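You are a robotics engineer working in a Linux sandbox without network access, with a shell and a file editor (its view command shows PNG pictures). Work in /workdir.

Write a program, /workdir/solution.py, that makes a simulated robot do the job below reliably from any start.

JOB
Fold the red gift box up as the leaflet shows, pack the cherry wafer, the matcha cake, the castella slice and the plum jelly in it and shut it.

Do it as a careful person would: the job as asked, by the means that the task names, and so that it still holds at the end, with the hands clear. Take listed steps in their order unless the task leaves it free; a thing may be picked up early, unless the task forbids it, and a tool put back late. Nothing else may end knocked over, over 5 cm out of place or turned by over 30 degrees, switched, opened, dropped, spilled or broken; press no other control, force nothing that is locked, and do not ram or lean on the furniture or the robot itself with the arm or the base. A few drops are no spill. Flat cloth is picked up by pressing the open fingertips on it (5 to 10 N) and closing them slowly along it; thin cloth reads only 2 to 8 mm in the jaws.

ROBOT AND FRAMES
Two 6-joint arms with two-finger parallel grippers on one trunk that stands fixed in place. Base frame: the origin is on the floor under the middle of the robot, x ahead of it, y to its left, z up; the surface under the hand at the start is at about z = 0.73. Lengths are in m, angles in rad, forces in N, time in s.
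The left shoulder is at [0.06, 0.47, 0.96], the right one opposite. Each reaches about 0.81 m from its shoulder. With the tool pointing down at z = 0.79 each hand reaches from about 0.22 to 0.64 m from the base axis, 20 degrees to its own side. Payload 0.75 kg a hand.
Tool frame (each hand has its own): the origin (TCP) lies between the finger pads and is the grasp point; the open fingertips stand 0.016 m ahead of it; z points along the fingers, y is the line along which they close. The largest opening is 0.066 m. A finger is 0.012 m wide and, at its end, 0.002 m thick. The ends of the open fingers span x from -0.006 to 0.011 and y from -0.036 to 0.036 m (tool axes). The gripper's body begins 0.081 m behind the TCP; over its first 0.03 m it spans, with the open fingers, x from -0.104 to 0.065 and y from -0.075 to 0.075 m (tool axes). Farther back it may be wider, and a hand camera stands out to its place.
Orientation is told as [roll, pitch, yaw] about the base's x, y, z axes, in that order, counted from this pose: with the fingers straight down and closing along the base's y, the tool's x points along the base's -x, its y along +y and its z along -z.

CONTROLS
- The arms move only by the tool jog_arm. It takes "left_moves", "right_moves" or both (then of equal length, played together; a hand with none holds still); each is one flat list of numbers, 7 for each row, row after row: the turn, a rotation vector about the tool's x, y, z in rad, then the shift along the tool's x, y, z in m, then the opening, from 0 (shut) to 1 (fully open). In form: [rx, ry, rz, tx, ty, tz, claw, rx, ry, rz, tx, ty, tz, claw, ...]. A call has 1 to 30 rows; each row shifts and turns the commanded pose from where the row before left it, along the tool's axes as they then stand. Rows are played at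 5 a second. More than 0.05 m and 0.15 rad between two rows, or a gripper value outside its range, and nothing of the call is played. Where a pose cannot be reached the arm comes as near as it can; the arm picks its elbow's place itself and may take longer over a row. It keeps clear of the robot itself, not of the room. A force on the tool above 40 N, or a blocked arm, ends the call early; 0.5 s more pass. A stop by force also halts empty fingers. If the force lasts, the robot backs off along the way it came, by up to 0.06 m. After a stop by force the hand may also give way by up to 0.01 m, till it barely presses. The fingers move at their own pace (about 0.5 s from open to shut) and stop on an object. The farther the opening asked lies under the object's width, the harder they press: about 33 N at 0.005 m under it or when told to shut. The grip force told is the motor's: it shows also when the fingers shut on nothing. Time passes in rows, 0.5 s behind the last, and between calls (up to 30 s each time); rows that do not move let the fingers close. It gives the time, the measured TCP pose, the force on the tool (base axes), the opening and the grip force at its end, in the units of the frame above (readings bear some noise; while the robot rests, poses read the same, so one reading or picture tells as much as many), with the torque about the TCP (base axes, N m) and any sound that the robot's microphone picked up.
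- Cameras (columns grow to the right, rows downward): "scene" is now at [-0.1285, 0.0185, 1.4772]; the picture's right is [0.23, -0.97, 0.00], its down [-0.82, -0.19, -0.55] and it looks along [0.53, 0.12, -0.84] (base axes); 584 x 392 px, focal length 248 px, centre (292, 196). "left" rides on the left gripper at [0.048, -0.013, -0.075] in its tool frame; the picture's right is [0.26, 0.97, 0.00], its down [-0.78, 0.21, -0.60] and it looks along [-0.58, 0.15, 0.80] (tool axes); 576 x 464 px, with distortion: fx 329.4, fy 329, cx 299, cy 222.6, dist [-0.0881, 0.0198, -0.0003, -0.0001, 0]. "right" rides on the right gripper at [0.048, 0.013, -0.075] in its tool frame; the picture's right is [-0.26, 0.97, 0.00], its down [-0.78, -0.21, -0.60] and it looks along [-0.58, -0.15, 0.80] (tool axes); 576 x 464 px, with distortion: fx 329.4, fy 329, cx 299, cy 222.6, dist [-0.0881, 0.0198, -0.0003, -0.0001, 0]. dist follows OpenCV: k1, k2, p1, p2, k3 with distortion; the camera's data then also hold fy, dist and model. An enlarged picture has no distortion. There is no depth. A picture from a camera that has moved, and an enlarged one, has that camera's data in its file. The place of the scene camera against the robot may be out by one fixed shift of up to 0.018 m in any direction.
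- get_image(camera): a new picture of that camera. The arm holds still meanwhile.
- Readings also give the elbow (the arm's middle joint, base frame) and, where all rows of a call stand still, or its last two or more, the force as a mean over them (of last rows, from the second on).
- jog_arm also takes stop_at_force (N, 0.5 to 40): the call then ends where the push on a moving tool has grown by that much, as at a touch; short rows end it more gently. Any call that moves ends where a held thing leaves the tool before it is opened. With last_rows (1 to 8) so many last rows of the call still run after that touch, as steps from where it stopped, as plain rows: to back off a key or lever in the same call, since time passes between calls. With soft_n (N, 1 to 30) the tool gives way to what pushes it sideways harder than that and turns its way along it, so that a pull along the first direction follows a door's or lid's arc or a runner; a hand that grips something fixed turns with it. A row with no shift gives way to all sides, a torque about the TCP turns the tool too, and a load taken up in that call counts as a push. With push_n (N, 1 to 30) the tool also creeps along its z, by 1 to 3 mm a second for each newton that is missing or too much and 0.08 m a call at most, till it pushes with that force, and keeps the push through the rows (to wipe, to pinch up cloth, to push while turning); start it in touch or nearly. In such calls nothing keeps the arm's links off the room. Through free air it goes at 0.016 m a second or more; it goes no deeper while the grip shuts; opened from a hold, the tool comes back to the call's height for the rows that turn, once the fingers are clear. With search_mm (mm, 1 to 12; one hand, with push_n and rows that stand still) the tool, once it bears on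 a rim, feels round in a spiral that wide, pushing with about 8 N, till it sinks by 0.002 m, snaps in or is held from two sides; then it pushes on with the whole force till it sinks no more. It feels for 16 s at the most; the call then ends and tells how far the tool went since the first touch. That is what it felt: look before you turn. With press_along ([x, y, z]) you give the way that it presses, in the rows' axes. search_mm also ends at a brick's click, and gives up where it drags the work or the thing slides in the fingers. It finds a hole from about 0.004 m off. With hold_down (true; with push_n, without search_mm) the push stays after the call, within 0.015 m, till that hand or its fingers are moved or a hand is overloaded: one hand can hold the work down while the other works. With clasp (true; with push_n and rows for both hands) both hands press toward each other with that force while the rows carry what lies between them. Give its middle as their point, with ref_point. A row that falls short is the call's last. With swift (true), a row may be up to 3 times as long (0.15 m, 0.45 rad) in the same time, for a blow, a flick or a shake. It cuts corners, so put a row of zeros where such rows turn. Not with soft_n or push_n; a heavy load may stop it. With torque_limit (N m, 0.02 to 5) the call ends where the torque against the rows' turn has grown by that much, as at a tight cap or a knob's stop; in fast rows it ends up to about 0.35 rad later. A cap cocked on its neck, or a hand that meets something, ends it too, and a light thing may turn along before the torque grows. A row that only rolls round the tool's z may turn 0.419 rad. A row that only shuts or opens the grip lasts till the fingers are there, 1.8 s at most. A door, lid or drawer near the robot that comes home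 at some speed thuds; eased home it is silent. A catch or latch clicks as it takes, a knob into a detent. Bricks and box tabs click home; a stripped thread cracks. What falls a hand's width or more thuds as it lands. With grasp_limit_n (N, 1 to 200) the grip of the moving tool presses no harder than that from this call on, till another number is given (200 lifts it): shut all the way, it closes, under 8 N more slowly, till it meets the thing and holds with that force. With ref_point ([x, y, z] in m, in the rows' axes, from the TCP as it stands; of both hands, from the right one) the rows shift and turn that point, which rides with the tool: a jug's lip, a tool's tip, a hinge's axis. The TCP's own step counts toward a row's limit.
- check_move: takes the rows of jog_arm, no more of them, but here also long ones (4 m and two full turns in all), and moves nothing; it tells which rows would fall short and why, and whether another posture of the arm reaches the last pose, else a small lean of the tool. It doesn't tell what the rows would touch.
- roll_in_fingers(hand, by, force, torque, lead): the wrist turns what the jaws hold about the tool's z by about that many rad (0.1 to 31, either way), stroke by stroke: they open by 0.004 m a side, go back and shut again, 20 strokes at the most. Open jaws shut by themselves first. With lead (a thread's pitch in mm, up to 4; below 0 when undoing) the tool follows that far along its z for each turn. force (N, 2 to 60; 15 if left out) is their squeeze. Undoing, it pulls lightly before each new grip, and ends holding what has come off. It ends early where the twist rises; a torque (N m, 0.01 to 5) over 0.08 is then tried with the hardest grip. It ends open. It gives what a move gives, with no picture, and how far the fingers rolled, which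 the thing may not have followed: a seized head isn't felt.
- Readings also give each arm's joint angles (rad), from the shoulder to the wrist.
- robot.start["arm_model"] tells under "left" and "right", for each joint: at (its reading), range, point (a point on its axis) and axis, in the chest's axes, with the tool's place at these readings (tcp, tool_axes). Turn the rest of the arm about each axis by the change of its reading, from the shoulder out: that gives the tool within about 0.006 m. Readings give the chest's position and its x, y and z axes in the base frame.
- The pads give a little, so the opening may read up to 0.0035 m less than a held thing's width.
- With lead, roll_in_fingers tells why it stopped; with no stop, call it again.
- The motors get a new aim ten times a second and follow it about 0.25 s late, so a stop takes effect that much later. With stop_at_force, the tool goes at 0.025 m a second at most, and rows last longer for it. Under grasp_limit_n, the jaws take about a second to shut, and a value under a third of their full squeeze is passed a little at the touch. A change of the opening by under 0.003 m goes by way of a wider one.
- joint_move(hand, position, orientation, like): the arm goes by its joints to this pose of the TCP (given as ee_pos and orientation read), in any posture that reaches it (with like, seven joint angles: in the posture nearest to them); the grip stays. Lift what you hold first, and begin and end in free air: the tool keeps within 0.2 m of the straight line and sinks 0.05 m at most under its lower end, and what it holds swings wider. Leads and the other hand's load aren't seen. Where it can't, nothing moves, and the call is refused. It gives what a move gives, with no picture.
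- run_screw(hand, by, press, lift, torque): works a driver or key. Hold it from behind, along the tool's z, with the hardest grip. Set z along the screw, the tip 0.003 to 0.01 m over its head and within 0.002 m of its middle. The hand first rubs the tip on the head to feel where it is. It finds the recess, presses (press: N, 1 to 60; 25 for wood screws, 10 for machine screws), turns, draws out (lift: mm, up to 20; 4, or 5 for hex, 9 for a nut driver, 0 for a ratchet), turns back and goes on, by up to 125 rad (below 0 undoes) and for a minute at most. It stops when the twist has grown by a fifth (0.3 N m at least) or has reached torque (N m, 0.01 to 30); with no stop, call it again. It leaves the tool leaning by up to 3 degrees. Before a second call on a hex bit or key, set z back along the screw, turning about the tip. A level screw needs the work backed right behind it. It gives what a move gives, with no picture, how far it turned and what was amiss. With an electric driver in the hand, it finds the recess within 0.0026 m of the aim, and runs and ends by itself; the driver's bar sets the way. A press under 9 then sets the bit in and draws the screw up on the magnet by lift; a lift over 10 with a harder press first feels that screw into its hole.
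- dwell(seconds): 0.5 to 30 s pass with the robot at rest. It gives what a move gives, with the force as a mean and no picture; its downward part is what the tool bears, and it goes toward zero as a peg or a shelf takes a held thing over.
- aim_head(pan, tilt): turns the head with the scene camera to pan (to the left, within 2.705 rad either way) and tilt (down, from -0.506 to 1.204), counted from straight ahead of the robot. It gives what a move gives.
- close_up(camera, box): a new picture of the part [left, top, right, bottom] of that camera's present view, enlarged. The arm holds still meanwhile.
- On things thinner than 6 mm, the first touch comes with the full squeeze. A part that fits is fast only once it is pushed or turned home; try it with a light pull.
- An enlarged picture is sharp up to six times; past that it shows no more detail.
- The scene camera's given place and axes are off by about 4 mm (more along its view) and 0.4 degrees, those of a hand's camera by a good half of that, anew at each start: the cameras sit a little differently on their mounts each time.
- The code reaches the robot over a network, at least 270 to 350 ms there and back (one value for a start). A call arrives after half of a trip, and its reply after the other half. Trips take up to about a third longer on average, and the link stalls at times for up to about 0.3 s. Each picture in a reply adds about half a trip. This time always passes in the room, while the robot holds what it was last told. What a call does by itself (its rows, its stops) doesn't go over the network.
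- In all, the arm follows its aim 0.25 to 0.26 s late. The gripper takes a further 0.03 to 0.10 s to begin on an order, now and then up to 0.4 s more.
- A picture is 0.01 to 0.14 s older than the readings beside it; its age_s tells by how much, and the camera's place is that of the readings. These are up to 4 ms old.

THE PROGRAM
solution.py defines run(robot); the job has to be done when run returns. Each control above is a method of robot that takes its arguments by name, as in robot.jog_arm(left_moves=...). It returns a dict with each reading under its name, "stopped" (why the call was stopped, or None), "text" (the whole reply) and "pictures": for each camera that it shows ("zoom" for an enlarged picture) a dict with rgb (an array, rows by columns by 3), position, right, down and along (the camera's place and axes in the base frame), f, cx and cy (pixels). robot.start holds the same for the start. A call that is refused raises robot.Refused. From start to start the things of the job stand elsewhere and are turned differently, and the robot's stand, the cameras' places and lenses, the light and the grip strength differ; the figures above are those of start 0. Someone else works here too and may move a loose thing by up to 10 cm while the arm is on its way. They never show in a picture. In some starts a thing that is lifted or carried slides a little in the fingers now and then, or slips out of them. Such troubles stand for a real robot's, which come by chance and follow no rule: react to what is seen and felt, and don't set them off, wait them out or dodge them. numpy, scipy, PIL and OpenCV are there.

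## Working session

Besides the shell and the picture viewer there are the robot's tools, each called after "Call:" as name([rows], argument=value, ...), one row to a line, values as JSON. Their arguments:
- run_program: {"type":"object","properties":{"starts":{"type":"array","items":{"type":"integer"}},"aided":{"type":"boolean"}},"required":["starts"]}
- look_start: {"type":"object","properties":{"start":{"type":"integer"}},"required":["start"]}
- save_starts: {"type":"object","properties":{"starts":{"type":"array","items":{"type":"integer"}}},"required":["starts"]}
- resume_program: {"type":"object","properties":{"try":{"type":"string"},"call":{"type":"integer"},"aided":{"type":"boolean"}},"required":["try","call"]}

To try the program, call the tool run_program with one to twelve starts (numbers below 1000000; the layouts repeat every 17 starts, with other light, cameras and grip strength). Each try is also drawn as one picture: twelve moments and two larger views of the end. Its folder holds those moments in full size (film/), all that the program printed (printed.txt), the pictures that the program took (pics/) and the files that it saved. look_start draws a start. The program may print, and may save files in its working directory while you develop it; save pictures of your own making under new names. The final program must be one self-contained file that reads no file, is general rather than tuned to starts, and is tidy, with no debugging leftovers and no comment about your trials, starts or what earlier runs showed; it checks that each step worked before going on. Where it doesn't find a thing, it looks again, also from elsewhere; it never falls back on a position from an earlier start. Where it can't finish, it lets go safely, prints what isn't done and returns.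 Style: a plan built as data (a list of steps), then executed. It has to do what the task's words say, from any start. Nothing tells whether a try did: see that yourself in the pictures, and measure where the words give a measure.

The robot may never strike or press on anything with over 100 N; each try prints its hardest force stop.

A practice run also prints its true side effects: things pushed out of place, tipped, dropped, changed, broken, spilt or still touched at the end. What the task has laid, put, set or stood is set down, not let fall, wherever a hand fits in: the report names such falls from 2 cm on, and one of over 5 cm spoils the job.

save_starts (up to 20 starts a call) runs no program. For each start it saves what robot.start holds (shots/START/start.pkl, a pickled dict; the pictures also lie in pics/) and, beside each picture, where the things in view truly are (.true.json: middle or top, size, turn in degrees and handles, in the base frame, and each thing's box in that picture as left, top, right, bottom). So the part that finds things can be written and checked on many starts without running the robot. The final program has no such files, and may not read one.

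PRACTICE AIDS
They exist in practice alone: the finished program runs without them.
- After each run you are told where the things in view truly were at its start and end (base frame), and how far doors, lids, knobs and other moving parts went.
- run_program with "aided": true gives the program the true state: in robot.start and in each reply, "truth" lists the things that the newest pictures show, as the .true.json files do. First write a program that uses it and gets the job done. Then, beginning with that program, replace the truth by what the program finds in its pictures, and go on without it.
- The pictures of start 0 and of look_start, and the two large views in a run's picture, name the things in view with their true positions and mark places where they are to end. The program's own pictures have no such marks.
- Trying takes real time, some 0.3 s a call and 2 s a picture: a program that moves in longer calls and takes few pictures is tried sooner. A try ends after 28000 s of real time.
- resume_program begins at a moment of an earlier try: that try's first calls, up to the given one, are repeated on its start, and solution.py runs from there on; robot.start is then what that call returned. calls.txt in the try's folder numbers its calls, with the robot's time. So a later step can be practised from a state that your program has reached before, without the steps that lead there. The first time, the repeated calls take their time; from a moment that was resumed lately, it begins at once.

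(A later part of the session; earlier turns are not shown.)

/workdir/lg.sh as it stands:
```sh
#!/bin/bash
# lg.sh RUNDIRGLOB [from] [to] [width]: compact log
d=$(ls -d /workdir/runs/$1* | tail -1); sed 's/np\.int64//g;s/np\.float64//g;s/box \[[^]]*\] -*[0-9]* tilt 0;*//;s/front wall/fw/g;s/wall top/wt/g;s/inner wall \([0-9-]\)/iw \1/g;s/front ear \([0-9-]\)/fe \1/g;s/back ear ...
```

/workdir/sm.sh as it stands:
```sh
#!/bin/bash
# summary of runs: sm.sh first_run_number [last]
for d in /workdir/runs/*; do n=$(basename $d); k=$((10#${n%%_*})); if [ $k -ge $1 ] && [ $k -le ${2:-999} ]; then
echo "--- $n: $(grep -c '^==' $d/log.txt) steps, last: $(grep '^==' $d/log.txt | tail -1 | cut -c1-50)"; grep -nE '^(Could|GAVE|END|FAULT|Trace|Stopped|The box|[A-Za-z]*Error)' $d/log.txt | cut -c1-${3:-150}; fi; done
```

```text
truly, at the start (base frame, m): red gift box middle [0.454, 0.147, 0.731], turned -176.0 degrees; cherry wafer middle [0.346, 0.446, 0.743], turned -55.0 degrees; red gift box inside top [0.454, 0.145, 0.733], turned -176.0 degrees; matcha cake middle [0.466, -0.293, 0.743], turned 177.0 degrees; castella slice middle [0.431, 0.498, 0.743], turned -60.0 degrees; plum jelly middle [0.468, -0.393, 0.743], turned -174.0 degrees; red gift box right lid wing middle [0.363, -0.069, 0.731], turned to 0.0 degrees (shut 90.0, open 0.0); red gift box right back ear middle [0.346, 0.034, 0.731], turned to 0.0 degrees (shut 90.0, open 0.0); red gift box lid middle [0.468, -0.059, 0.731], turned to 0.0 degrees (shut 90.0, open 0.0); red gift box right side middle [0.338, 0.139, 0.731], turned to 0.0 degrees (shut 90.0, open 0.0); red gift box back wall middle [0.461, 0.042, 0.731], turned to -0.0 degrees (shut 90.0, open 0.0); red gift box lid flap middle [0.475,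 -0.154, 0.731], turned to 0.0 degrees (shut 90.0, open 0.0); red gift box right front ear middle [0.331, 0.246, 0.731], turned to -0.0 degrees (shut 90.0, open 0.0); red gift box wall top middle [0.445, 0.28, 0.731], turned to -0.0 degrees (shut 90.0, open 0.0); red gift box front wall middle [0.447, 0.253, 0.731], turned to -0.0 degrees (shut 90.0, open 0.0); red gift box inner wall middle [0.443, 0.307, 0.731], turned to -0.0 degrees (shut 90.0, open 0.0)
truly, at the end (base frame, m): red gift box middle [0.357, 0.084, 0.731], turned 179.0 degrees; cherry wafer middle [0.318, 0.121, 0.742], turned 1.0 degrees; red gift box inside top [0.357, 0.082, 0.733], turned 179.0 degrees; matcha cake middle [0.315, 0.053, 0.742], turned 179.0 degrees; castella slice middle [0.39, 0.116, 0.742], turned -1.0 degrees; plum jelly middle [0.391, 0.042, 0.742], turned 178.0 degrees; black sweets tray middle [0.389, 0.472, 0.737], turned -58.0 degrees; brown sweets tray middle [0.473, -0.337, 0.737], turned -174.0 degrees; red gift box wall top middle [0.358, 0.162, 0.779], turned to 92.1 degrees (shut 90.0, open 0.0); red gift box front wall middle [0.358, 0.166, 0.756], turned to 89.4 degrees (shut 90.0, open 0.0); red gift box inner wall middle [0.358, 0.159, 0.756], turned to 87.1 degrees (shut 90.0, open 0.0); red gift box lid flap middle [0.358, 0.154, 0.754], turned to 84.8 degrees (shut 90.0, open 0.0); red gift box lid middle [0.357, 0.077, 0.776], turned to 94.8 degrees (shut 90.0, open 0.0); red gift box right side middle [0.265, 0.085, 0.756], turned to 89.7 degrees (shut 90.0, open 0.0); red gift box right lid wing middle [0.271, 0.08, 0.758], turned to 94.2 degrees (shut 90.0, open 0.0); red gift box left side middle [0.448, 0.083, 0.756], turned to 89.7 degrees (shut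 90.0, open 0.0)
truly, parts that move: red gift box right lid wing turns from 90 (shut) to 0 (open) degrees: 0 at the start, 0 to 164.3 on the way, 94.2 at the end; red gift box right back ear turns from 90 (shut) to 0 (open) degrees: 0 at the start, -58.7 to 157.7 on the way, 89.4 at the end; red gift box lid turns from 90 (shut) to 0 (open) degrees: 0 at the start, -2.6 to 94.8 on the way, 94.8 at the end; red gift box right side turns from 90 (shut) to 0 (open) degrees: 0 at the start, -0.1 to 154.9 on the way, 89.7 at the end; red gift box back wall turns from 90 (shut) to 0 (open) degrees: -0 at the start, -1.5 to 90.5 on the way, 87.5 at the end; red gift box lid flap turns from 90 (shut) to 0 (open) degrees: 0 at the start, 0 to 116.9 on the way, 84.8 at the end; red gift box right front ear turns from 90 (shut) to 0 (open) degrees: -0 at the start, -58.8 to 146.8 on the way, 89.6 at the end; red gift box wall top turns from 90 (shut) to 0 (open) degrees: -0 at the start, -0.4 to 97.7 on the way, 92.1 at the end

start 46: the program ran to its end; ended at 1516 s after 566 calls; force stops 0; side effects: none; picture: runs/080_start46/film.png
truly, at the start (base frame, m): red gift box middle [0.454, -0.01, 0.731], turned 10.0 degrees; cherry wafer middle [0.411, 0.48, 0.743], turned -1.0 degrees; red gift box inside top [0.454, -0.008, 0.733], turned 10.0 degrees; matcha cake middle [0.373, -0.308, 0.743], turned -133.0 degrees; castella slice middle [0.418, 0.579, 0.743], turned -6.0 degrees; plum jelly middle [0.45, -0.372, 0.743], turned -124.0 degrees; red gift box left side middle [0.34, -0.031, 0.731], turned to 0.0 degrees (shut 90.0, open 0.0); red gift box left front ear middle [0.36, -0.137, 0.731], turned to -0.0 degrees (shut 90.0, open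 0.0); red gift box left back ear middle [0.321, 0.073, 0.731], turned to 0.0 degrees (shut 90.0, open 0.0); red gift box front wall middle [0.473, -0.114, 0.731], turned to -0.0 degrees (shut 90.0, open 0.0); red gift box wall top middle [0.478, -0.141, 0.731], turned to -0.0 degrees (shut 90.0, open 0.0); red gift box back wall middle [0.435, 0.094, 0.731], turned to -0.0 degrees (shut 90.0, open 0.0); red gift box inner wall middle [0.483, -0.167, 0.731], turned to 0.0 degrees (shut 90.0, open 0.0); red gift box left lid wing middle [0.312, 0.177, 0.731], turned to 0.0 degrees (shut 90.0, open 0.0); red gift box lid middle [0.417, 0.193, 0.731], turned to 0.0 degrees (shut 90.0, open 0.0); red gift box right side middle [0.568, 0.011, 0.731], turned to 0.0 degrees (shut 90.0, open 0.0)
truly, at the end (base frame, m): red gift box middle [0.391, -0.051, 0.731], turned 7.0 degrees; cherry wafer middle [0.35, -0.018, 0.742], turned 9.0 degrees; matcha cake middle [0.359, -0.082, 0.742], turned -171.0 degrees; castella slice middle [0.422, -0.016, 0.742], turned 7.0 degrees; brown sweets tray middle [0.412, -0.34, 0.737], turned -129.0 degrees; black sweets tray middle [0.415, 0.53, 0.737], turned -4.0 degrees; red gift box wall top middle [0.401, -0.129, 0.779], turned to 93.7 degrees (shut 90.0, open 0.0); red gift box front wall middle [0.401, -0.132, 0.756], turned to 89.4 degrees (shut 90.0, open 0.0); red gift box inner wall middle [0.4, -0.125, 0.755], turned to 85.5 degrees (shut 90.0, open 0.0); red gift box lid flap middle [0.4, -0.121, 0.759], turned to 86.8 degrees (shut 90.0, open 0.0); red gift box left side middle [0.3, -0.063, 0.756], turned to 89.6 degrees (shut 90.0, open 0.0); red gift box left lid wing middle [0.306, -0.058, 0.761], turned to 96.4 degrees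 (shut 90.0, open 0.0); red gift box lid middle [0.39, -0.044, 0.779], turned to 92.9 degrees (shut 90.0, open 0.0)
truly, parts that move: red gift box left side turns from 90 (shut) to 0 (open) degrees: 0 at the start, -0.1 to 153.8 on the way, 89.6 at the end; red gift box left front ear turns from 90 (shut) to 0 (open) degrees: -0 at the start, -55.8 to 146.3 on the way, 89.6 at the end; red gift box left back ear turns from 90 (shut) to 0 (open) degrees: 0 at the start, -55.8 to 157.1 on the way, 90.6 at the end; red gift box front wall turns from 90 (shut) to 0 (open) degrees: -0 at the start, -0.2 to 90.6 on the way, 89.4 at the end; red gift box wall top turns from 90 (shut) to 0 (open) degrees: -0 at the start, -0.4 to 97.8 on the way, 93.7 at the end; red gift box back wall turns from 90 (shut) to 0 (open) degrees: -0 at the start, -0.1 to 90.6 on the way, 87.5 at the end; red gift box inner wall turns from 90 (shut) to 0 (open) degrees: 0 at the start, 0 to 103.4 on the way, 85.5 at the end; red gift box left lid wing turns from 90 (shut) to 0 (open) degrees: 0 at the start, 0 to 164.1 on the way, 96.4 at the end

start 34: the program ran to its end; ended at 1625 s after 637 calls; force stops 0; side effects: none; picture: runs/080_start34/film.png
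truly, at the start (base frame, m): red gift box middle [0.409, -0.128, 0.731], turned 7.0 degrees; cherry wafer middle [0.332, 0.405, 0.743], turned -75.0 degrees; red gift box inside top [0.409, -0.127, 0.733], turned 7.0 degrees; matcha cake middle [0.465, -0.408, 0.743], turned 78.0 degrees; castella slice middle [0.43, 0.426, 0.743], turned -80.0 degrees; plum jelly middle [0.366, -0.395, 0.743], turned 87.0 degrees; red gift box lid flap middle [0.374, 0.172, 0.731], turned to 0.0 degrees (shut 90.0, open 0.0); red gift box lid middle [0.385, 0.077, 0.731], turned to 0.0 degrees (shut 90.0, open 0.0); red gift box right lid wing middle [0.49, 0.092, 0.731], turned to 0.0 degrees (shut 90.0, open 0.0); red gift box wall top middle [0.424, -0.261, 0.731], turned to -0.0 degrees (shut 90.0, open 0.0); red gift box inner wall middle [0.427, -0.287, 0.731], turned to -0.0 degrees (shut 90.0, open 0.0); red gift box front wall middle [0.421, -0.233, 0.731], turned to -0.0 degrees (shut 90.0, open 0.0); red gift box left lid wing middle [0.28, 0.068, 0.731], turned to 0.0 degrees (shut 90.0, open 0.0); red gift box left front ear middle [0.306, -0.248, 0.731], turned to -0.0 degrees (shut 90.0, open 0.0); red gift box back wall middle [0.397, -0.023, 0.731], turned to -0.0 degrees (shut 90.0, open 0.0); brown sweets tray middle [0.415, -0.401, 0.737], turned 82.0 degrees
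truly, at the end (base frame, m): red gift box middle [0.379, -0.077, 0.731], turned 5.0 degrees; cherry wafer middle [0.339, -0.042, 0.742], turned 3.0 degrees; red gift box inside top [0.379, -0.075, 0.733], turned 5.0 degrees; matcha cake middle [0.465, -0.408, 0.743], turned 78.0 degrees; castella slice middle [0.43, 0.426, 0.743], turned -80.0 degrees; plum jelly middle [0.366, -0.395, 0.743], turned 87.0 degrees; black sweets tray middle [0.381, 0.415, 0.737], turned -78.0 degrees; brown sweets tray middle [0.415, -0.401, 0.737], turned 82.0 degrees; red gift box lid flap middle [0.353, 0.216, 0.751], turned to 52.2 degrees (shut 90.0, open 0.0); red gift box wall top middle [0.386, -0.155, 0.779], turned to 93.3 degrees (shut 90.0, open 0.0); red gift box front wall middle [0.386, -0.158, 0.756], turned to 89.4 degrees (shut 90.0, open 0.0); red gift box inner wall middle [0.386, -0.151, 0.755], turned to 85.8 degrees (shut 90.0, open 0.0); red gift box left lid wing middle [0.276, 0.124, 0.753], turned to 96.2 degrees (shut 90.0, open 0.0); red gift box lid middle [0.361, 0.129, 0.734], turned to -0.6 degrees (shut 90.0, open 0.0); red gift box right lid wing middle [0.445, 0.139, 0.753], turned to 97.2 degrees (shut 90.0, open 0.0); red gift box left side middle [0.288, -0.085, 0.756], turned to 90.7 degrees (shut 90.0, open 0.0)
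truly, parts that move: red gift box lid flap turns from 90 (shut) to 0 (open) degrees: 0 at the start, 0 to 91.6 on the way, 52.2 at the end; red gift box lid turns from 90 (shut) to 0 (open) degrees: 0 at the start, -1.4 to 2.3 on the way, -0.6 at the end; red gift box right lid wing turns from 90 (shut) to 0 (open) degrees: 0 at the start, 0 to 162 on the way, 97.2 at the end; red gift box wall top turns from 90 (shut) to 0 (open) degrees: -0 at the start, -0.7 to 98.6 on the way, 93.3 at the end; red gift box inner wall turns from 90 (shut) to 0 (open) degrees: -0 at the start, -0 to 108.2 on the way, 85.8 at the end; red gift box front wall turns from 90 (shut) to 0 (open) degrees: -0 at the start, -0.9 to 90.5 on the way, 89.4 at the end; red gift box left lid wing turns from 90 (shut) to 0 (open) degrees: 0 at the start, 0 to 164.9 on the way, 96.2 at the end; red gift box left front ear turns from 90 (shut) to 0 (open) degrees: -0 at the start, -61 to 146.9 on the way, 89.6 at the end

start 37: the program ran to its end; ended at 2286 s after 981 calls; force stops 0; side effects: matcha cake was let fall 4 cm into its place; picture: runs/080_start37/film.png
truly, at the start (base frame, m): red gift box middle [0.495, -0.038, 0.731], turned 12.0 degrees; cherry wafer middle [0.364, 0.458, 0.743], turned 179.0 degrees; red gift box inside top [0.495, -0.036, 0.733], turned 12.0 degrees; matcha cake middle [0.445, -0.398, 0.743], turned 171.0 degrees; castella slice middle [0.357, 0.359, 0.743], turned 174.0 degrees; plum jelly middle [0.437, -0.497, 0.743], turned -180.0 degrees; red gift box left front ear middle [0.404, -0.167, 0.731], turned to -0.0 degrees (shut 90.0, open 0.0); red gift box left side middle [0.382, -0.062, 0.731], turned to 0.0 degrees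 (shut 90.0, open 0.0); red gift box front wall middle [0.517, -0.141, 0.731], turned to -0.0 degrees (shut 90.0, open 0.0); red gift box wall top middle [0.522, -0.168, 0.731], turned to -0.0 degrees (shut 90.0, open 0.0); red gift box inner wall middle [0.528, -0.194, 0.731], turned to -0.0 degrees (shut 90.0, open 0.0); red gift box left lid wing middle [0.348, 0.145, 0.731], turned to 0.0 degrees (shut 90.0, open 0.0); red gift box left back ear middle [0.36, 0.041, 0.731], turned to 0.0 degrees (shut 90.0, open 0.0); red gift box lid middle [0.452, 0.164, 0.731], turned to 0.0 degrees (shut 90.0, open 0.0); red gift box right front ear middle [0.63, -0.119, 0.731], turned to -0.0 degrees (shut 90.0, open 0.0); red gift box back wall middle [0.473, 0.066, 0.731], turned to -0.0 degrees (shut 90.0, open 0.0)
truly, at the end (base frame, m): red gift box middle [0.356, -0.046, 0.731], turned 10.0 degrees; cherry wafer middle [0.314, -0.016, 0.742], turned -171.0 degrees; red gift box inside top [0.355, -0.044, 0.733], turned 10.0 degrees; matcha cake middle [0.323, -0.078, 0.742], turned -172.0 degrees; castella slice middle [0.385, -0.008, 0.742], turned 12.0 degrees; plum jelly middle [0.431, -0.529, 0.743], turned 179.0 degrees; black sweets tray middle [0.36, 0.408, 0.737], turned 176.0 degrees; brown sweets tray middle [0.441, -0.448, 0.737], turned 175.0 degrees; red gift box lid flap middle [0.305, 0.246, 0.746], turned to 48.3 degrees (shut 90.0, open 0.0); red gift box right lid wing middle [0.403, 0.175, 0.75], turned to 98.1 degrees (shut 90.0, open 0.0); red gift box lid middle [0.32, 0.158, 0.732], turned to -0.1 degrees (shut 90.0, open 0.0); red gift box left lid wing middle [0.236, 0.146, 0.75], turned to 96.9 degrees (shut 90.0, open 0.0); red gift box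 wall top middle [0.369, -0.123, 0.78], turned to 89.7 degrees (shut 90.0, open 0.0); red gift box front wall middle [0.37, -0.126, 0.756], turned to 89.4 degrees (shut 90.0, open 0.0); red gift box inner wall middle [0.369, -0.119, 0.756], turned to 89.4 degrees (shut 90.0, open 0.0); red gift box left side middle [0.265, -0.061, 0.756], turned to 89.8 degrees (shut 90.0, open 0.0)
truly, parts that move: red gift box left front ear turns from 90 (shut) to 0 (open) degrees: -0 at the start, -67.4 to 145.6 on the way, 89.6 at the end; red gift box left side turns from 90 (shut) to 0 (open) degrees: 0 at the start, -0.2 to 157.4 on the way, 89.8 at the end; red gift box front wall turns from 90 (shut) to 0 (open) degrees: -0 at the start, -0.1 to 90.4 on the way, 89.4 at the end; red gift box wall top turns from 90 (shut) to 0 (open) degrees: -0 at the start, -0.4 to 97.1 on the way, 89.7 at the end; red gift box inner wall turns from 90 (shut) to 0 (open) degrees: -0 at the start, -0 to 109.8 on the way, 89.4 at the end; red gift box left lid wing turns from 90 (shut) to 0 (open) degrees: 0 at the start, 0 to 165.1 on the way, 96.9 at the end; red gift box left back ear turns from 90 (shut) to 0 (open) degrees: 0 at the start, -66.4 to 157.5 on the way, 92.4 at the end; red gift box lid turns from 90 (shut) to 0 (open) degrees: 0 at the start, -2 to 6.5 on the way, -0.1 at the end

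start 45: the program ran to its end; ended at 1654 s after 640 calls; force stops 0; side effects: gb cake was dropped, not set down; matcha cake was let fall 6 cm into its place; picture: runs/080_start45/film.png
truly, at the start (base frame, m): red gift box middle [0.451, 0.027, 0.732], turned 175.0 degrees; cherry wafer middle [0.449, 0.45, 0.743], turned -114.0 degrees; red gift box inside top [0.451, 0.025, 0.733], turned 175.0 degrees; matcha cake middle [0.41, -0.464, 0.743], turned 18.0 degrees; castella slice middle [0.539, 0.405, 0.743], turned -119.0 degrees; plum jelly middle [0.372, -0.371, 0.743], turned 27.0 degrees; red gift box lid middle [0.432, -0.179, 0.732], turned to -0.0 degrees (shut 90.0, open 0.0); red gift box right lid wing middle [0.327, -0.172, 0.732], turned to 0.0 degrees (shut 90.0, open 0.0); red gift box right front ear middle [0.345, 0.144, 0.732], turned to -0.0 degrees (shut 90.0, open 0.0); red gift box back wall middle [0.441, -0.078, 0.732], turned to 0.0 degrees (shut 90.0, open 0.0); red gift box wall top middle [0.463, 0.16, 0.731], turned to 0.0 degrees (shut 90.0, open 0.0); red gift box front wall middle [0.46, 0.132, 0.732], turned to -0.0 degrees (shut 90.0, open 0.0); red gift box inner wall middle [0.465, 0.186, 0.731], turned to 0.0 degrees (shut 90.0, open 0.0); red gift box right back ear middle [0.326, -0.067, 0.731], turned to 0.0 degrees (shut 90.0, open 0.0); red gift box lid flap middle [0.424, -0.274, 0.732], turned to 0.0 degrees (shut 90.0, open 0.0); red gift box right side middle [0.336, 0.037, 0.732], turned to -0.0 degrees (shut 90.0, open 0.0)
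truly, at the end (base frame, m): red gift box middle [0.382, 0.055, 0.731], turned -175.0 degrees; cherry wafer middle [0.345, 0.084, 0.742], turned -85.0 degrees; red gift box inside top [0.382, 0.053, 0.733], turned -175.0 degrees; matcha cake middle [0.268, 0.034, 0.75], turned -14.0 degrees; castella slice middle [0.539, 0.405, 0.743], turned -119.0 degrees; plum jelly middle [0.372, -0.371, 0.743], turned 27.0 degrees; brown sweets tray middle [0.391, -0.418, 0.737], turned 22.0 degrees; black sweets tray middle [0.494, 0.428, 0.737], turned -117.0 degrees; red gift box lid flap middle [0.407, -0.239, 0.751], turned to 52.0 degrees (shut 90.0, open 0.0); red gift box right lid wing middle [0.315, -0.161, 0.752], turned to 95.5 degrees (shut 90.0, open 0.0); red gift box wall top middle [0.376, 0.133, 0.779], turned to 93.4 degrees (shut 90.0, open 0.0); red gift box front wall middle [0.375, 0.136, 0.756], turned to 89.4 degrees (shut 90.0, open 0.0); red gift box right front ear middle [0.313, 0.127, 0.756], turned to 89.6 degrees (shut 90.0, open 0.0); red gift box inner wall middle [0.376, 0.129, 0.755], turned to 85.7 degrees (shut 90.0, open 0.0); red gift box lid middle [0.4, -0.151, 0.734], turned to -0.5 degrees (shut 90.0, open 0.0); red gift box left lid wing middle [0.485, -0.147, 0.752], turned to 95.9 degrees (shut 90.0, open 0.0)
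truly, parts that move: red gift box lid turns from 90 (shut) to 0 (open) degrees: -0 at the start, -1.9 to 4.5 on the way, -0.5 at the end; red gift box right lid wing turns from 90 (shut) to 0 (open) degrees: 0 at the start, 0 to 165 on the way, 95.5 at the end; red gift box right front ear turns from 90 (shut) to 0 (open) degrees: -0 at the start, -58.1 to 145.4 on the way, 89.6 at the end; red gift box back wall turns from 90 (shut) to 0 (open) degrees: 0 at the start, -3.1 to 21.5 on the way, 1.5 at the end; red gift box wall top turns from 90 (shut) to 0 (open) degrees: 0 at the start, -0.4 to 98.2 on the way, 93.4 at the end; red gift box front wall turns from 90 (shut) to 0 (open) degrees: -0 at the start, -0.6 to 90.5 on the way, 89.4 at the end; red gift box inner wall turns from 90 (shut) to 0 (open) degrees: 0 at the start, 0 to 103 on the way, 85.7 at the end; red gift box right back ear turns from 90 (shut) to 0 (open) degrees: 0 at the start, -58 to 158 on the way, 92.6 at the end

start 39: the program ran to its end; ended at 1852 s after 725 calls; force stops 0; side effects: none; picture: runs/080_start39/film.png
truly, at the start (base frame, m): red gift box middle [0.482, 0.017, 0.731], turned 0.0 degrees; cherry wafer middle [0.461, 0.462, 0.743], turned -107.0 degrees; red gift box inside top [0.482, 0.018, 0.733], turned 0.0 degrees; matcha cake middle [0.464, -0.337, 0.743], turned 151.0 degrees; castella slice middle [0.555, 0.428, 0.743], turned -112.0 degrees; plum jelly middle [0.422, -0.428, 0.743], turned 160.0 degrees; red gift box left lid wing middle [0.376, 0.226, 0.731], turned to 0.0 degrees (shut 90.0, open 0.0); red gift box left back ear middle [0.366, 0.122, 0.731], turned to 0.0 degrees (shut 90.0, open 0.0); red gift box lid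 middle [0.482, 0.223, 0.731], turned to 0.0 degrees (shut 90.0, open 0.0); red gift box back wall middle [0.482, 0.123, 0.731], turned to -0.0 degrees (shut 90.0, open 0.0); red gift box left front ear middle [0.366, -0.091, 0.731], turned to -0.0 degrees (shut 90.0, open 0.0); red gift box left side middle [0.366, 0.017, 0.731], turned to 0.0 degrees (shut 90.0, open 0.0); red gift box lid flap middle [0.482, 0.319, 0.731], turned to 0.0 degrees (shut 90.0, open 0.0); red gift box wall top middle [0.482, -0.116, 0.731], turned to -0.0 degrees (shut 90.0, open 0.0); red gift box front wall middle [0.482, -0.089, 0.731], turned to -0.0 degrees (shut 90.0, open 0.0); red gift box inner wall middle [0.482, -0.143, 0.731], turned to -0.0 degrees (shut 90.0, open 0.0)
truly, at the end (base frame, m): red gift box middle [0.348, -0.038, 0.731], turned 6.0 degrees; cherry wafer middle [0.316, -0.002, 0.742], turned -84.0 degrees; red gift box inside top [0.348, -0.037, 0.733], turned 6.0 degrees; matcha cake middle [0.319, -0.084, 0.742], turned -174.0 degrees; castella slice middle [0.378, -0.001, 0.742], turned -175.0 degrees; brown sweets tray middle [0.443, -0.382, 0.737], turned 155.0 degrees; black sweets tray middle [0.508, 0.445, 0.737], turned -110.0 degrees; red gift box wall top middle [0.356, -0.116, 0.779], turned to 93.2 degrees (shut 90.0, open 0.0); red gift box lid flap middle [0.355, -0.108, 0.774], turned to 90.4 degrees (shut 90.0, open 0.0); red gift box front wall middle [0.357, -0.12, 0.756], turned to 89.4 degrees (shut 90.0, open 0.0); red gift box inner wall middle [0.356, -0.113, 0.756], turned to 86.0 degrees (shut 90.0, open 0.0); red gift box left lid wing middle [0.264, -0.044, 0.769], turned to 97.0 degrees (shut 90.0, open 0.0); red gift box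 left side middle [0.257, -0.048, 0.756], turned to 89.7 degrees (shut 90.0, open 0.0); red gift box lid middle [0.348, -0.031, 0.787], turned to 87.6 degrees (shut 90.0, open 0.0); red gift box back wall middle [0.34, 0.044, 0.756], turned to 87.0 degrees (shut 90.0, open 0.0)
truly, parts that move: red gift box left lid wing turns from 90 (shut) to 0 (open) degrees: 0 at the start, 0 to 164.7 on the way, 97 at the end; red gift box left back ear turns from 90 (shut) to 0 (open) degrees: 0 at the start, -52 to 158.1 on the way, 89.7 at the end; red gift box lid turns from 90 (shut) to 0 (open) degrees: 0 at the start, -2.1 to 87.6 on the way, 87.6 at the end; red gift box back wall turns from 90 (shut) to 0 (open) degrees: -0 at the start, -1.2 to 90.6 on the way, 87 at the end; red gift box left front ear turns from 90 (shut) to 0 (open) degrees: -0 at the start, -51.6 to 145.5 on the way, 89.6 at the end; red gift box left side turns from 90 (shut) to 0 (open) degrees: 0 at the start, -0.2 to 154.5 on the way, 89.7 at the end; red gift box lid flap turns from 90 (shut) to 0 (open) degrees: 0 at the start, 0 to 120.6 on the way, 90.4 at the end; red gift box wall top turns from 90 (shut) to 0 (open) degrees: -0 at the start, -0.3 to 98.2 on the way, 93.2 at the end
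```

```bash
cd /workdir; ./sm.sh 80 80 140
```

```text
--- 080_start23: 24 steps, last: == shut the lid 1494 #549  box [0.337, -0.045, 0.7
14:Could not yet loosen the near side: the pictures don't show it done.
200:END cpu 204 1549 #573  box [0.338, -0.044, 0.731] 5 tilt 0; plum j [0.373, -0.078, 0.742] 3 tilt 0; wall top 93.3; inner wall 85.9; lid 
--- 080_start27: 25 steps, last: == shut the lid 1621 #585  box [0.386, -0.038, 0.7
11:Could not yet loosen the near side: the pictures don't show it done.
105:FAULT stopped in row 11 (left hand): the held thing left the tool; the commanded pose is now the measured one
108:Could not yet stand the near wing up: the pictures don't show it done.
214:END cpu 197 1675 #609  box [0.387, -0.037, 0.731] 8 tilt 0; plum j [0.424, -0.066, 0.742] -83 tilt 0; wall top 90.7; inner wall 88.5; li
--- 080_start32: 26 steps, last: == shut the lid 1724 #613  box [0.464, -0.163, 0.7
14:Could not yet loosen the near side: the pictures don't show it done.
23:Could not yet loosen the near side: the pictures don't show it done.
107:FAULT stopped in row 28 (right hand): the held thing left the tool; the commanded pose is now the measured one
212:Could not yet shut the lid: the box has been moved.
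230:END cpu 234 1805 #646  box [0.404, -0.06, 0.731] 4 tilt 0; plum j [0.433, -0.086, 0.742] -88 tilt 0; wall top 90.3; inner wall 88.9; lid
--- 080_start33: 25 steps, last: == crease the far wing 1546 #562  box [0.374, -0.0
11:Could not yet loosen the near side: the pictures don't show it done.
20:Could not yet loosen the near side: the pictures don't show it done.
177:Could not yet crease the far wing: the box has been moved.
184:Could not yet crease the far wing: the box has been moved.
191:Could not yet crease the far wing: the box has been moved.
198:Could not yet crease the far wing: the box has been moved.
205:Could not yet crease the far wing: the box has been moved.
212:Could not yet crease the far wing: the box has been moved.
219:Could not yet crease the far wing: the box has been moved.
226:Could not yet crease the far wing: the box has been moved.
227:GAVE UP crease the far wing the box has been moved
--- 080_start34: 27 steps, last: == pack the matcha cake 1601 #623  box [0.379, -0.
166:Could not yet pack the cherry wafer: DROPPED on purpose.
179:Could not yet pack the matcha cake: the matcha cake is not to be seen.
183:Could not yet pack the matcha cake: the matcha cake is not to be seen.
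187:Could not yet pack the matcha cake: the matcha cake is not to be seen.
191:Could not yet pack the matcha cake: the matcha cake is not to be seen.
195:Could not yet pack the matcha cake: the matcha cake is not to be seen.
199:Could not yet pack the matcha cake: the matcha cake is not to be seen.
203:Could not yet pack the matcha cake: the matcha cake is not to be seen.
207:Could not yet pack the matcha cake: the matcha cake is not to be seen.
208:GAVE UP pack the matcha cake the matcha cake is not to be seen
--- 080_start35: 26 steps, last: == shut the lid 1687 #614  box [0.352, -0.07, 0.73
17:Could not yet loosen the near side: the pictures don't show it done.
122:FAULT stopped in row 5 (left hand): the held thing left the tool; the commanded pose is now the measured one
125:Could not yet stand the near wing up: the pictures don't show it done.
217:Could not yet raise the back wall: the pictures don't show it done.
235:END cpu 213 1741 #638  box [0.353, -0.07, 0.731] 5 tilt 0; plum j [0.391, -0.101, 0.742] -173 tilt 0; wall top 89.2; inner wall 90; lid 
--- 080_start37: 36 steps, last: == pack the plum jelly 2251 #963  box [0.356, -0.0
91:FAULT stopped in row 28 (right hand): the held thing left the tool; the commanded pose is now the measured one
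169:Could not yet pack the matcha cake: DROPPED on purpose.
190:Could not yet pack the castella slice: DROPPED on purpose.
200:Could not yet pack the castella slice: the castella slice lay so that the jaws could not take it.
210:Could not yet pack the castella slice: the castella slice lay so that the jaws could not take it.
219:Could not yet pack the castella slice: the castella slice lay so that the jaws could not take it.
228:Could not yet pack the castella slice: the castella slice lay so that the jaws could not take it.
237:Could not yet pack the castella slice: the castella slice lay so that the jaws could not take it.
247:Could not yet pack the castella slice: the castella slice lay so that the jaws could not take it.
263:Could not yet pack the plum jelly: the plum jelly lay so that the jaws could not take it.
270:Could not yet pack the plum jelly: the plum jelly lay so that the jaws could not take it.
277:Could not yet pack the plum jelly: the plum jelly lay so that the jaws could not take it.
284:Could not yet pack the plum jelly: the plum jelly lay so that the jaws could not take it.
291:Could not yet pack the plum jelly: the plum jelly lay so that the jaws could not take it.
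298:Could not yet pack the plum jelly: the plum jelly lay so that the jaws could not take it.
305:Could not yet pack the plum jelly: the plum jelly lay so that the jaws could not take it.
312:Could not yet pack the plum jelly: the plum jelly lay so that the jaws could not take it.
313:GAVE UP pack the plum jelly the plum jelly lay so that the jaws could not take it
--- 080_start39: 30 steps, last: == shut the lid 1797 #701  box [0.346, -0.04, 0.73
11:Could not yet loosen the near side: the pictures don't show it done.
100:FAULT stopped in row 6 (right hand): the held thing left the tool; the commanded pose is now the measured one
118:Could not yet stand the near wing up: the left hand did not get under the near wing.
170:Could not yet pack the cherry wafer: DROPPED on purpose.
186:Could not yet pack the matcha cake: DROPPED on purpose.
191:FAULT stopped in row 8 (right hand): the held thing left the tool; the commanded pose is now the measured one
194:Could not yet pack the matcha cake: a move ended early (stopped in row 8 (right hand): the held thing left the tool; the commanded pose 
219:Could not yet pack the plum jelly: DROPPED on purpose.
227:Could not yet pack the plum jelly: the plum jelly lay so that the jaws could not take it.
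256:END cpu 223 1850 #725  box [0.348, -0.038, 0.731] 6 tilt 0; plum j [0.387, -0.061, 0.742] -175 tilt 0; wall top 93.2; lid flap 90.4; inn
--- 080_start41: 26 steps, last: == shut the lid 1717 #628  box [0.36, 0.09, 0.731]
114:Could not yet stand the near wing up: the right hand did not get under the near wing.
174:Could not yet pack the matcha cake: the matcha cake lay so that the jaws could not take it.
184:Could not yet pack the matcha cake: the pictures don't show it done.
233:END cpu 237 1795 #661  box [0.357, 0.084, 0.731] 179 tilt 0; plum j [0.391, 0.042, 0.742] 178 tilt 0; wall top 92.1; inner wall 87.1; li
--- 080_start43: 24 steps, last: == shut the lid 1532 #545  box [0.389, 0.061, 0.73
14:Could not yet loosen the near side: the pictures don't show it done.
90:FAULT stopped in row 28 (left hand): the held thing left the tool; the commanded pose is now the measured one
91:FAULT stopped in row 2 (left hand): the held thing left the tool; the commanded pose is now the measured one
197:END cpu 206 1587 #569  box [0.39, 0.059, 0.731] 173 tilt 0; plum j [0.418, 0.018, 0.742] -9 tilt 0; wall top 90.5; inner wall 88.7; lid 
--- 080_start45: 28 steps, last: == pack the matcha cake 1630 #626  box [0.382, 0.0
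14:Could not yet loosen the near side: the pictures don't show it done.
162:Could not yet pack the cherry wafer: DROPPED on purpose.
178:Could not yet pack the matcha cake: DROPPED on purpose.
182:Could not yet pack the matcha cake: the matcha cake is not to be seen.
186:Could not yet pack the matcha cake: the matcha cake is not to be seen.
190:Could not yet pack the matcha cake: the matcha cake is not to be seen.
194:Could not yet pack the matcha cake: the matcha cake is not to be seen.
198:Could not yet pack the matcha cake: the matcha cake is not to be seen.
202:Could not yet pack the matcha cake: the matcha cake is not to be seen.
206:Could not yet pack the matcha cake: the matcha cake is not to be seen.
207:GAVE UP pack the matcha cake the matcha cake is not to be seen
--- 080_start46: 23 steps, last: == shut the lid 1462 #542  box [0.389, -0.052, 0.7
208:END cpu 209 1515 #566  box [0.391, -0.051, 0.731] 7 tilt 0; plum j [0.43, -0.081, 0.742] -82 tilt 0; wall top 93.7; inner wall 85.5; Lli
```

```bash
cd /workdir; a=$(grep -n '== stand the front' runs/080_start33/log.txt | head -1 | cut -d: -f1); ./lg.sh 080_start33 $a 184 190
```

```text
== stand the fw up 821 #285 
 staged 0.0 [('l', 'far side', 50, 1, -30), ('r', -40, 1, -20)]
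tipped 839 #290 l lag [-0.4 2.1 -0.4] w1.7 box [0.336, -0.014, 0.738] 1 tilt 5; Rbe 86 
scoop 846 #293 r lag [-1.8 -2.3 -3.2] w2.1 Rbe 86; iw 22.3; wt 11.4; fw 13.6 
front 855 #295 r lag [-0.8 -4.7 -0.9] w2.2 Rbe 86; iw 9.5; wt 3.1; Lfe 87.4; fw 80.6; Rfe 88.5 
LOC [336. -15. 1.] mis 0.002 err [-1.8 0.4 -0.2] *fw 44+6 wt 1-7 bw 0+5 lid -0-6
== roll the inner wall over 872 #304 iw 8.7; fw 44.3 
 place 1.6 -> 0.2 [ 0.36 -0.06 -15.001]
 slide ('far side', -40, -1, -15, 'right') 0.0
LOC [358. -62. -15.] mis 0.001 err [-2.1 0.3 -0.2] fw 44+4 wt 1-6 bw 0+5 lid -0-6
 staged 0.1 [('r', 25, 1, -30), ('l', -65, 10, 30, -1)]
rolled 923 #319 r lag [ 1.1 -1.8 7.1] w24.5 wt 51.6; iw 89.4; Rfe 92.7; fw 90.6; Rside 86; Lfe 92.7; Lside 86 
squeezed 929 #321 r lag [ 2.1 -2.7 -1.4] w8.1 Rfe 89.9; fw 90.5; iw 119.8; wt 59.7; Lfe 89.9; Rside 87.8; Lside 87.8 
pressed 942 #326 r lag [ 1.8 -2.4 -1.7] w8.6 l lag [-3.3 2.6 -1.6] w0.2 Rfe 90; fw 90.5; iw 116.5; Lfe 90; wt 63.2; Lside 88.1; Rside 88.1 
pressed 944 #328 r lag [-0.4 -0.7 -2. ] w9.0 l lag [ -4.8 18. -24.5] w0.2 Rfe 89.7; fw 90.1; iw 111.8; Lfe 89.7; wt 68.2; Lside 88.2; Rside 88.4 
pressed 948 #330 r lag [-2.3 0.9 -1.6] w9.0 l lag [ -4.6 22.1 -28.2] w0.2 Rfe 89.7; fw 90.1; iw 112.2; Lfe 89.7; wt 67.7; Lside 88.1; Rside 88.4 
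opened 952 #332 r lag [-4. 1.3 1.9] w16.7 l lag [ -8. 26.2 -34.2] w0.2 box [0.355, -0.061, 0.737] -16 tilt 3; Rfe 89.6; Lfe 89.6; fw 89.5; iw 110.4; Lside 87.5; wt 59.7; Rside 88.4 
LOC [ 323. -205. -11.] mis 0.015 err [-2.3 -0.3 -0.2] fw 51+39 wt 37+49 iw 70+24 bw 0+3 lid -0-3 ns 88+0
LOC [ 323. -204. -11.] mis 0.015 err [-2.1 -0.2 -0.2] fw 51+39 wt 37+49 iw 70+24 bw 0+2 lid -0-2 *ns 88+0 *nbe 92-1 *fs 88-0 *fbe 86-0
LOC [ 323. -204. -11.] mis 0.015 err [-2.1 -0.2 -0.2] fw 51+39 wt 37+49 iw 70+24 bw 0+2 lid -0-2 *ns 88+0 *nbe 92-1 *fs 88-0 *fbe 86-0
== press the tabs home 967 #344 wt 37.3; iw 69.5; fw 50.7; Rfe 86; Lfe 85.5 
 staged 0.0 [('r', -50, 0, 0, -1)]
tabs 994 #349 r lag [ 1.7 0.1 -1. ] w0.0 Lfe 91.3; iw 82.2; wt 41.1; fw 50.5; Lside 90.5; Rfe 91.2; Rside 90.6 
tabs 997 #351 r lag [ 1.6 0.1 -1.1] w0.0 Lfe 91.7; iw 82.6; wt 40.8; fw 50.5; Lside 90.7; Rfe 91.5; Rside 90.8 
tabs 1001 #353 r lag [ 1.4 -0.2 -0.6] w0.0 iw 82.7; wt 40.6; fw 50.3; Lside 90.9; Rside 90.9 
tabs 1010 #358 r lag [-1. -1.7 -0.6] w0.0 Lfe 91.9; iw 83; wt 40.5; fw 49.9; Lside 91; Rfe 91.7; Rside 91.1 
tabs 1013 #360 r lag [-1. -1.4 -0.8] w0.0 Lfe 94.7; iw 84.7; wt 38.8; fw 50.5; Lside 91.1; Rfe 94.4; Rside 91.2 
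tabs 1017 #362 r lag [-1.2 -1.1 -0.7] w0.0 Lfe 96.1; iw 84.7; wt 38.7; fw 50.8; Lside 91.3; Rfe 95.8; Rside 91.3 
tabs 1026 #367 r lag [-0.8 -1. -1. ] w0.0 Lfe 88.5; iw 81.8; wt 41.9; fw 49.1; Lside 91.4; Rfe 88.6; Rside 91.5 
tabs 1029 #369 r lag [-0.7 -1.2 -1.1] w0.0 Lfe 88.7; iw 82.2; wt 41.6; fw 49; Lside 91.6; Rfe 88.7; Rside 91.7 
tabs 1034 #371 r lag [-0.8 -1.3 -0.7] w0.0 Lfe 88.6; iw 82.2; wt 41.5; fw 48.8; Lside 91.8; Rfe 88.5; Rside 91.8 
tabs 1042 #376 r lag [-0.9 -1.3 -0.1] w0.0 Lfe 99.3; iw 86; wt 38.8; fw 46; Lside 91.7; Rfe 99; Rside 91.8 
tabs 1045 #378 r lag [-0.6 -0.4 -0.3] w0.0 Lfe 108; iw 87.9; wt 36.6; fw 47.2; Lside 91.7; Rfe 107.6; Rside 91.8 
tabs 1050 #380 r lag [-0.9 -0.7 0.4] w0.0 Lfe 105.8; iw 87.9; wt 36.6; fw 47.1; Lside 91.7; Rfe 105.3; Rside 91.8 
The tabs were not heard to click.
LOC [ 321. -207. -11.] mis 0.015 err [-1.8 -0.4 -0.1] fw 47+43 wt 37+49 iw 70+24
LOC [ 320. -207. -11.] mis 0.016 err [-2.7 -0.7 -0.2] fw 47+43 wt 37+49 iw 70+24 *ns 92+1 *nbe 92-2 *fs 92-1 *fbe 86-1
LOC [ 320. -207. -11.] mis 0.016 err [-3. -0.1 -0.4] fw 47+43 wt 37+49 iw 70+24 *ns 92+1 *nbe 92-1 *fs 92-1 *fbe 86-1
== stand the near wing up 1056 #388 iw 69.5; wt 37; fw 46.7; Rfe 88.4; Lfe 88.4 
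 place 14.3 -> 0.2 [ 0.42 -0.16 -10.001]
 slide ('far side', -40, -1, 0, 'right') 0.0
LOC [ 418. -157. -10.] mis 0.016 err [-1.5 -1.3 -0. ] fw 47+43 wt 37+49 iw 69+25
LOC [ 417. -157. -10.] mis 0.016 err [-1.9 -1.1 -0.3] fw 47+43 wt 37+49 iw 69+25 *ns 92-0 *nbe 92-2 *fs 91-0 *fbe 86-1
LOC [ 417. -157. -10.] mis 0.016 err [-1.8 -1.1 -0.1] fw 47+43 wt 37+49 iw 69+25 *ns 92-0 *nbe 92-1 *fs 91+0 *fbe 86-1
 staged 0.0 [('r', 'far side', 0, 1, 30), ('l', 0, -1, 0)]
tipped 1121 #406 r lag [ 0.5 -3.9 -4.3] w2.0 box [0.417, -0.16, 0.74] -10 tilt 6; Rfe 87.6; iw 69.4; fw 46.7; wt 37; Lfe 88.3 
scoop 1128 #409 l lag [-3.5 1. -1.8] w6.6 box [0.42, -0.157, 0.734] -12 tilt 2; Lwing 21.7; Rfe 88.5; iw 69.3; fw 46.7; wt 37; Lbe 92.3 
free 1154 #418 l lag [-0.2 0.3 0.1] w34.6 Lwing 62.4; Lbe 92.3; wt 36.9; iw 69.2 
LOC [ 422. -159. -9.] mis 0.017 err [-2.5 -1.9 0.4] fw 47+43 wt 37+49 iw 69+25 *nw 62-0
LOC [ 422. -159. -10.] mis 0.017 err [-2.1 -1.1 -0. ] fw 47+43 wt 37+49 iw 69+25 *ns 92+0 *nbe 92-2 *nw 62-1 *fs 91-0 *fbe 86-1
LOC [ 422. -159. -10.] mis 0.017 err [-2.1 -1.1 -0. ] fw 47+43 wt 37+49 iw 69+25 *ns 92+0 *nbe 92-2 *nw 62-1 *fs 91-0 *fbe 86-1
== crease the near wing 1159 #425 wt 36.9; iw 69.2; Lfe 88.3; fw 46.7; Rfe 87.8 
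 place 1.1 -> 0.4 [ 0.36 -0.14 -25.002]
 slide ('near side', -40, 1, -30, 'right') 0.0
LOC [ 361. -137. -25.] mis 0.023 err [-2.2 -1.6 -0.1] fw 47+43 wt 37+49 iw 69+25
LOC [ 361. -138. -24.] mis 0.023 err [-2.1 -2.8 0.1] fw 47+43 wt 37+49 iw 69+25 *ns 91-1 *nbe 92-5 *nw 62-1 *fs 91+1 *fbe 86-3
LOC [ 361. -138. -24.] mis 0.023 err [-2.2 -2.7 0.1] fw 47+43 wt 37+49 iw 69+25 *ns 91-1 *nbe 92-4 *nw 62-1 *fs 91+0 *fbe 86-3
 staged 0.2 [('l', 'left', 20, 1, -30), ('r', 0, 145, 22, 60)]
short 1.3 1227 #444 l lag [-1.6 0. 2.6] w40.5 Lwing 163.1; Lbe 92.2; Rbe 85.9; Lfe 88.2 
over 1231 #445 l lag [-1.4 0.1 2.6] w40.6 Lwing 163.3; Lbe 92.2; Rbe 85.9; Lfe 88.2 
free 1234 #446 l lag [-0.9 1.4 0.8] w40.2 Lbe 92.2; Rbe 85.9; Lfe 88.2 
LOC [ 364. -135. -24.] mis 0.023 err [-1.3 -1.5 0.3] fw 47+43 wt 37+49 iw 69+25 *nw 97-3
LOC [ 363. -136. -24.] mis 0.023 err [-2.4 -2.1 0.3] fw 47+43 wt 37+49 iw 69+25 *ns 91-1 *nbe 92-5 *nw 97-3 *fs 91+0 *fbe 86-3
LOC [ 363. -136. -24.] mis 0.023 err [-2.4 -2. 0.3] fw 47+43 wt 37+49 iw 69+25 *ns 91-1 *nbe 92-4 *nw 97-3 *fs 91+0 *fbe 86-3
== stand the far wing up 1246 #456 wt 36.9; iw 69.1; fw 46.7; Rfe 87.8; Lfe 88.1; Lwing 96.7 
 place 89.6 -> 0.4 [ 0.38 -0.02 20.001]
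 slide ('near side', -40, 1, -15, 'right') 0.0
LOC [375. -16. 20.] mis 0.023 err [-0.8 -1.5 -0.4] fw 47+43 wt 37+49 iw 69+25
LOC [375. -15. 20.] mis 0.021 err [-1. -0.9 -0.1] fw 47+43 wt 37+49 iw 69+25 *ns 90+1 *nbe 92-2 *nw 97-2 *fs 91-1 *fbe 86-1
LOC [375. -15. 20.] mis 0.021 err [-1. -0.9 -0.1] fw 47+43 wt 37+49 iw 69+25 *ns 90+1 *nbe 92-2 *nw 97-2 *fs 91-1 *fbe 86-2
 staged 0.0 [('r', 'near side', 40, -1, -15), ('l', 20, -1, 0)]
tipped 1313 #474 r lag [-2.5 -2.7 -4. ] w1.8 box [0.375, -0.02, 0.74] 20 tilt 5; Lbe 92.2; Lfe 86.4; iw 69.1; fw 46.7; Rbe 85.9; wt 36.9 
scoop 1320 #477 l lag [-1.9 -0.6 0.3] w2.0 box [0.373, -0.014, 0.733] 20 tilt 1; Rwing 44.2; Lbe 92.2; Lfe 87; iw 69.1; fw 46.7 
free 1344 #485 l lag [ 0.7 -0.3 2.8] w34.8 Rwing 62.7; Rbe 85.9; Lwing 96.6; Lbe 92.2 
LOC [374. -13. 20.] mis 0.021 err [-0.7 -0.7 0.1] fw 47+43 wt 37+49 iw 69+25 *fw 63+3
LOC [374. -13. 20.] mis 0.021 err [-0.9 -0.5 0.1] fw 47+43 wt 37+49 iw 69+25 *ns 90-0 *nbe 92-3 *nw 97-1 *fs 91-0 *fbe 86-2 *fw 63+4
LOC [374. -13. 20.] mis 0.020 err [-0.4 -0.2 0.1] fw 47+43 wt 37+49 iw 69+25 *ns 90-1 *nbe 92-2 *nw 97-2 *fs 91+0 *fbe 86-1 *fw 63+3
== crease the far wing 1348 #492 Rwing 62.7; Lwing 96.6; wt 36.9; Lfe 87.1; iw 69; fw 46.7 
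 place 1.6 -> 0.3 [ 0.38 -0.06 5. ]
 slide ('near side', 0, -1, 15, 'left') 0.0
LOC [374. -13. 20.] mis 0.021 err [-0.7 -0.3 0.1] fw 47+43 wt 37+49 iw 69+25 *fw 63+3
LOC [375. -14. 20.] mis 0.023 err [ 0.2 -1.3 0.1] fw 47+43 wt 37+49 iw 69+25 *ns 90-1 *nbe 92-4 *nw 97-2 *fs 91+1 *fbe 86-3 *fw 63+5
LOC [375. -14. 20.] mis 0.022 err [ 0.3 -1.2 0.2] fw 47+43 wt 37+49 iw 69+25 *ns 90-1 *nbe 92-4 *nw 97-2 *fs 91+1 *fbe 86-3 *fw 63+4
Could not yet crease the far wing: the box has been moved.
== crease the far wing 1384 #502 Rwing 62.7; Lwing 96.6; wt 36.9; Lfe 87.1; iw 69; fw 46.7 
 place 1.6 -> 0.3 [ 0.38 -0.06 5. ]
 slide ('near side', 0, -1, 15, 'left') 0.0
LOC [374. -13. 20.] mis 0.021 err [-0.7 -0.3 0.1] fw 47+43 wt 37+49 iw 69+25 *fw 63+4
LOC [374. -13. 20.] mis 0.021 err [-0.9 -0.6 -0. ] fw 47+43 wt 37+49 iw 69+25 *ns 90-1 *nbe 92-3 *nw 97-2 *fs 91-0 *fbe 86-2 *fw 63+4
LOC [374. -13. 20.] mis 0.021 err [-0.9 -0.6 -0. ] fw 47+43 wt 37+49 iw 69+25 *ns 90-1 *nbe 92-3 *nw 97-2 *fs 91-0 *fbe 86-2 *fw 63+4
Could not yet crease the far wing: the box has been moved.
```

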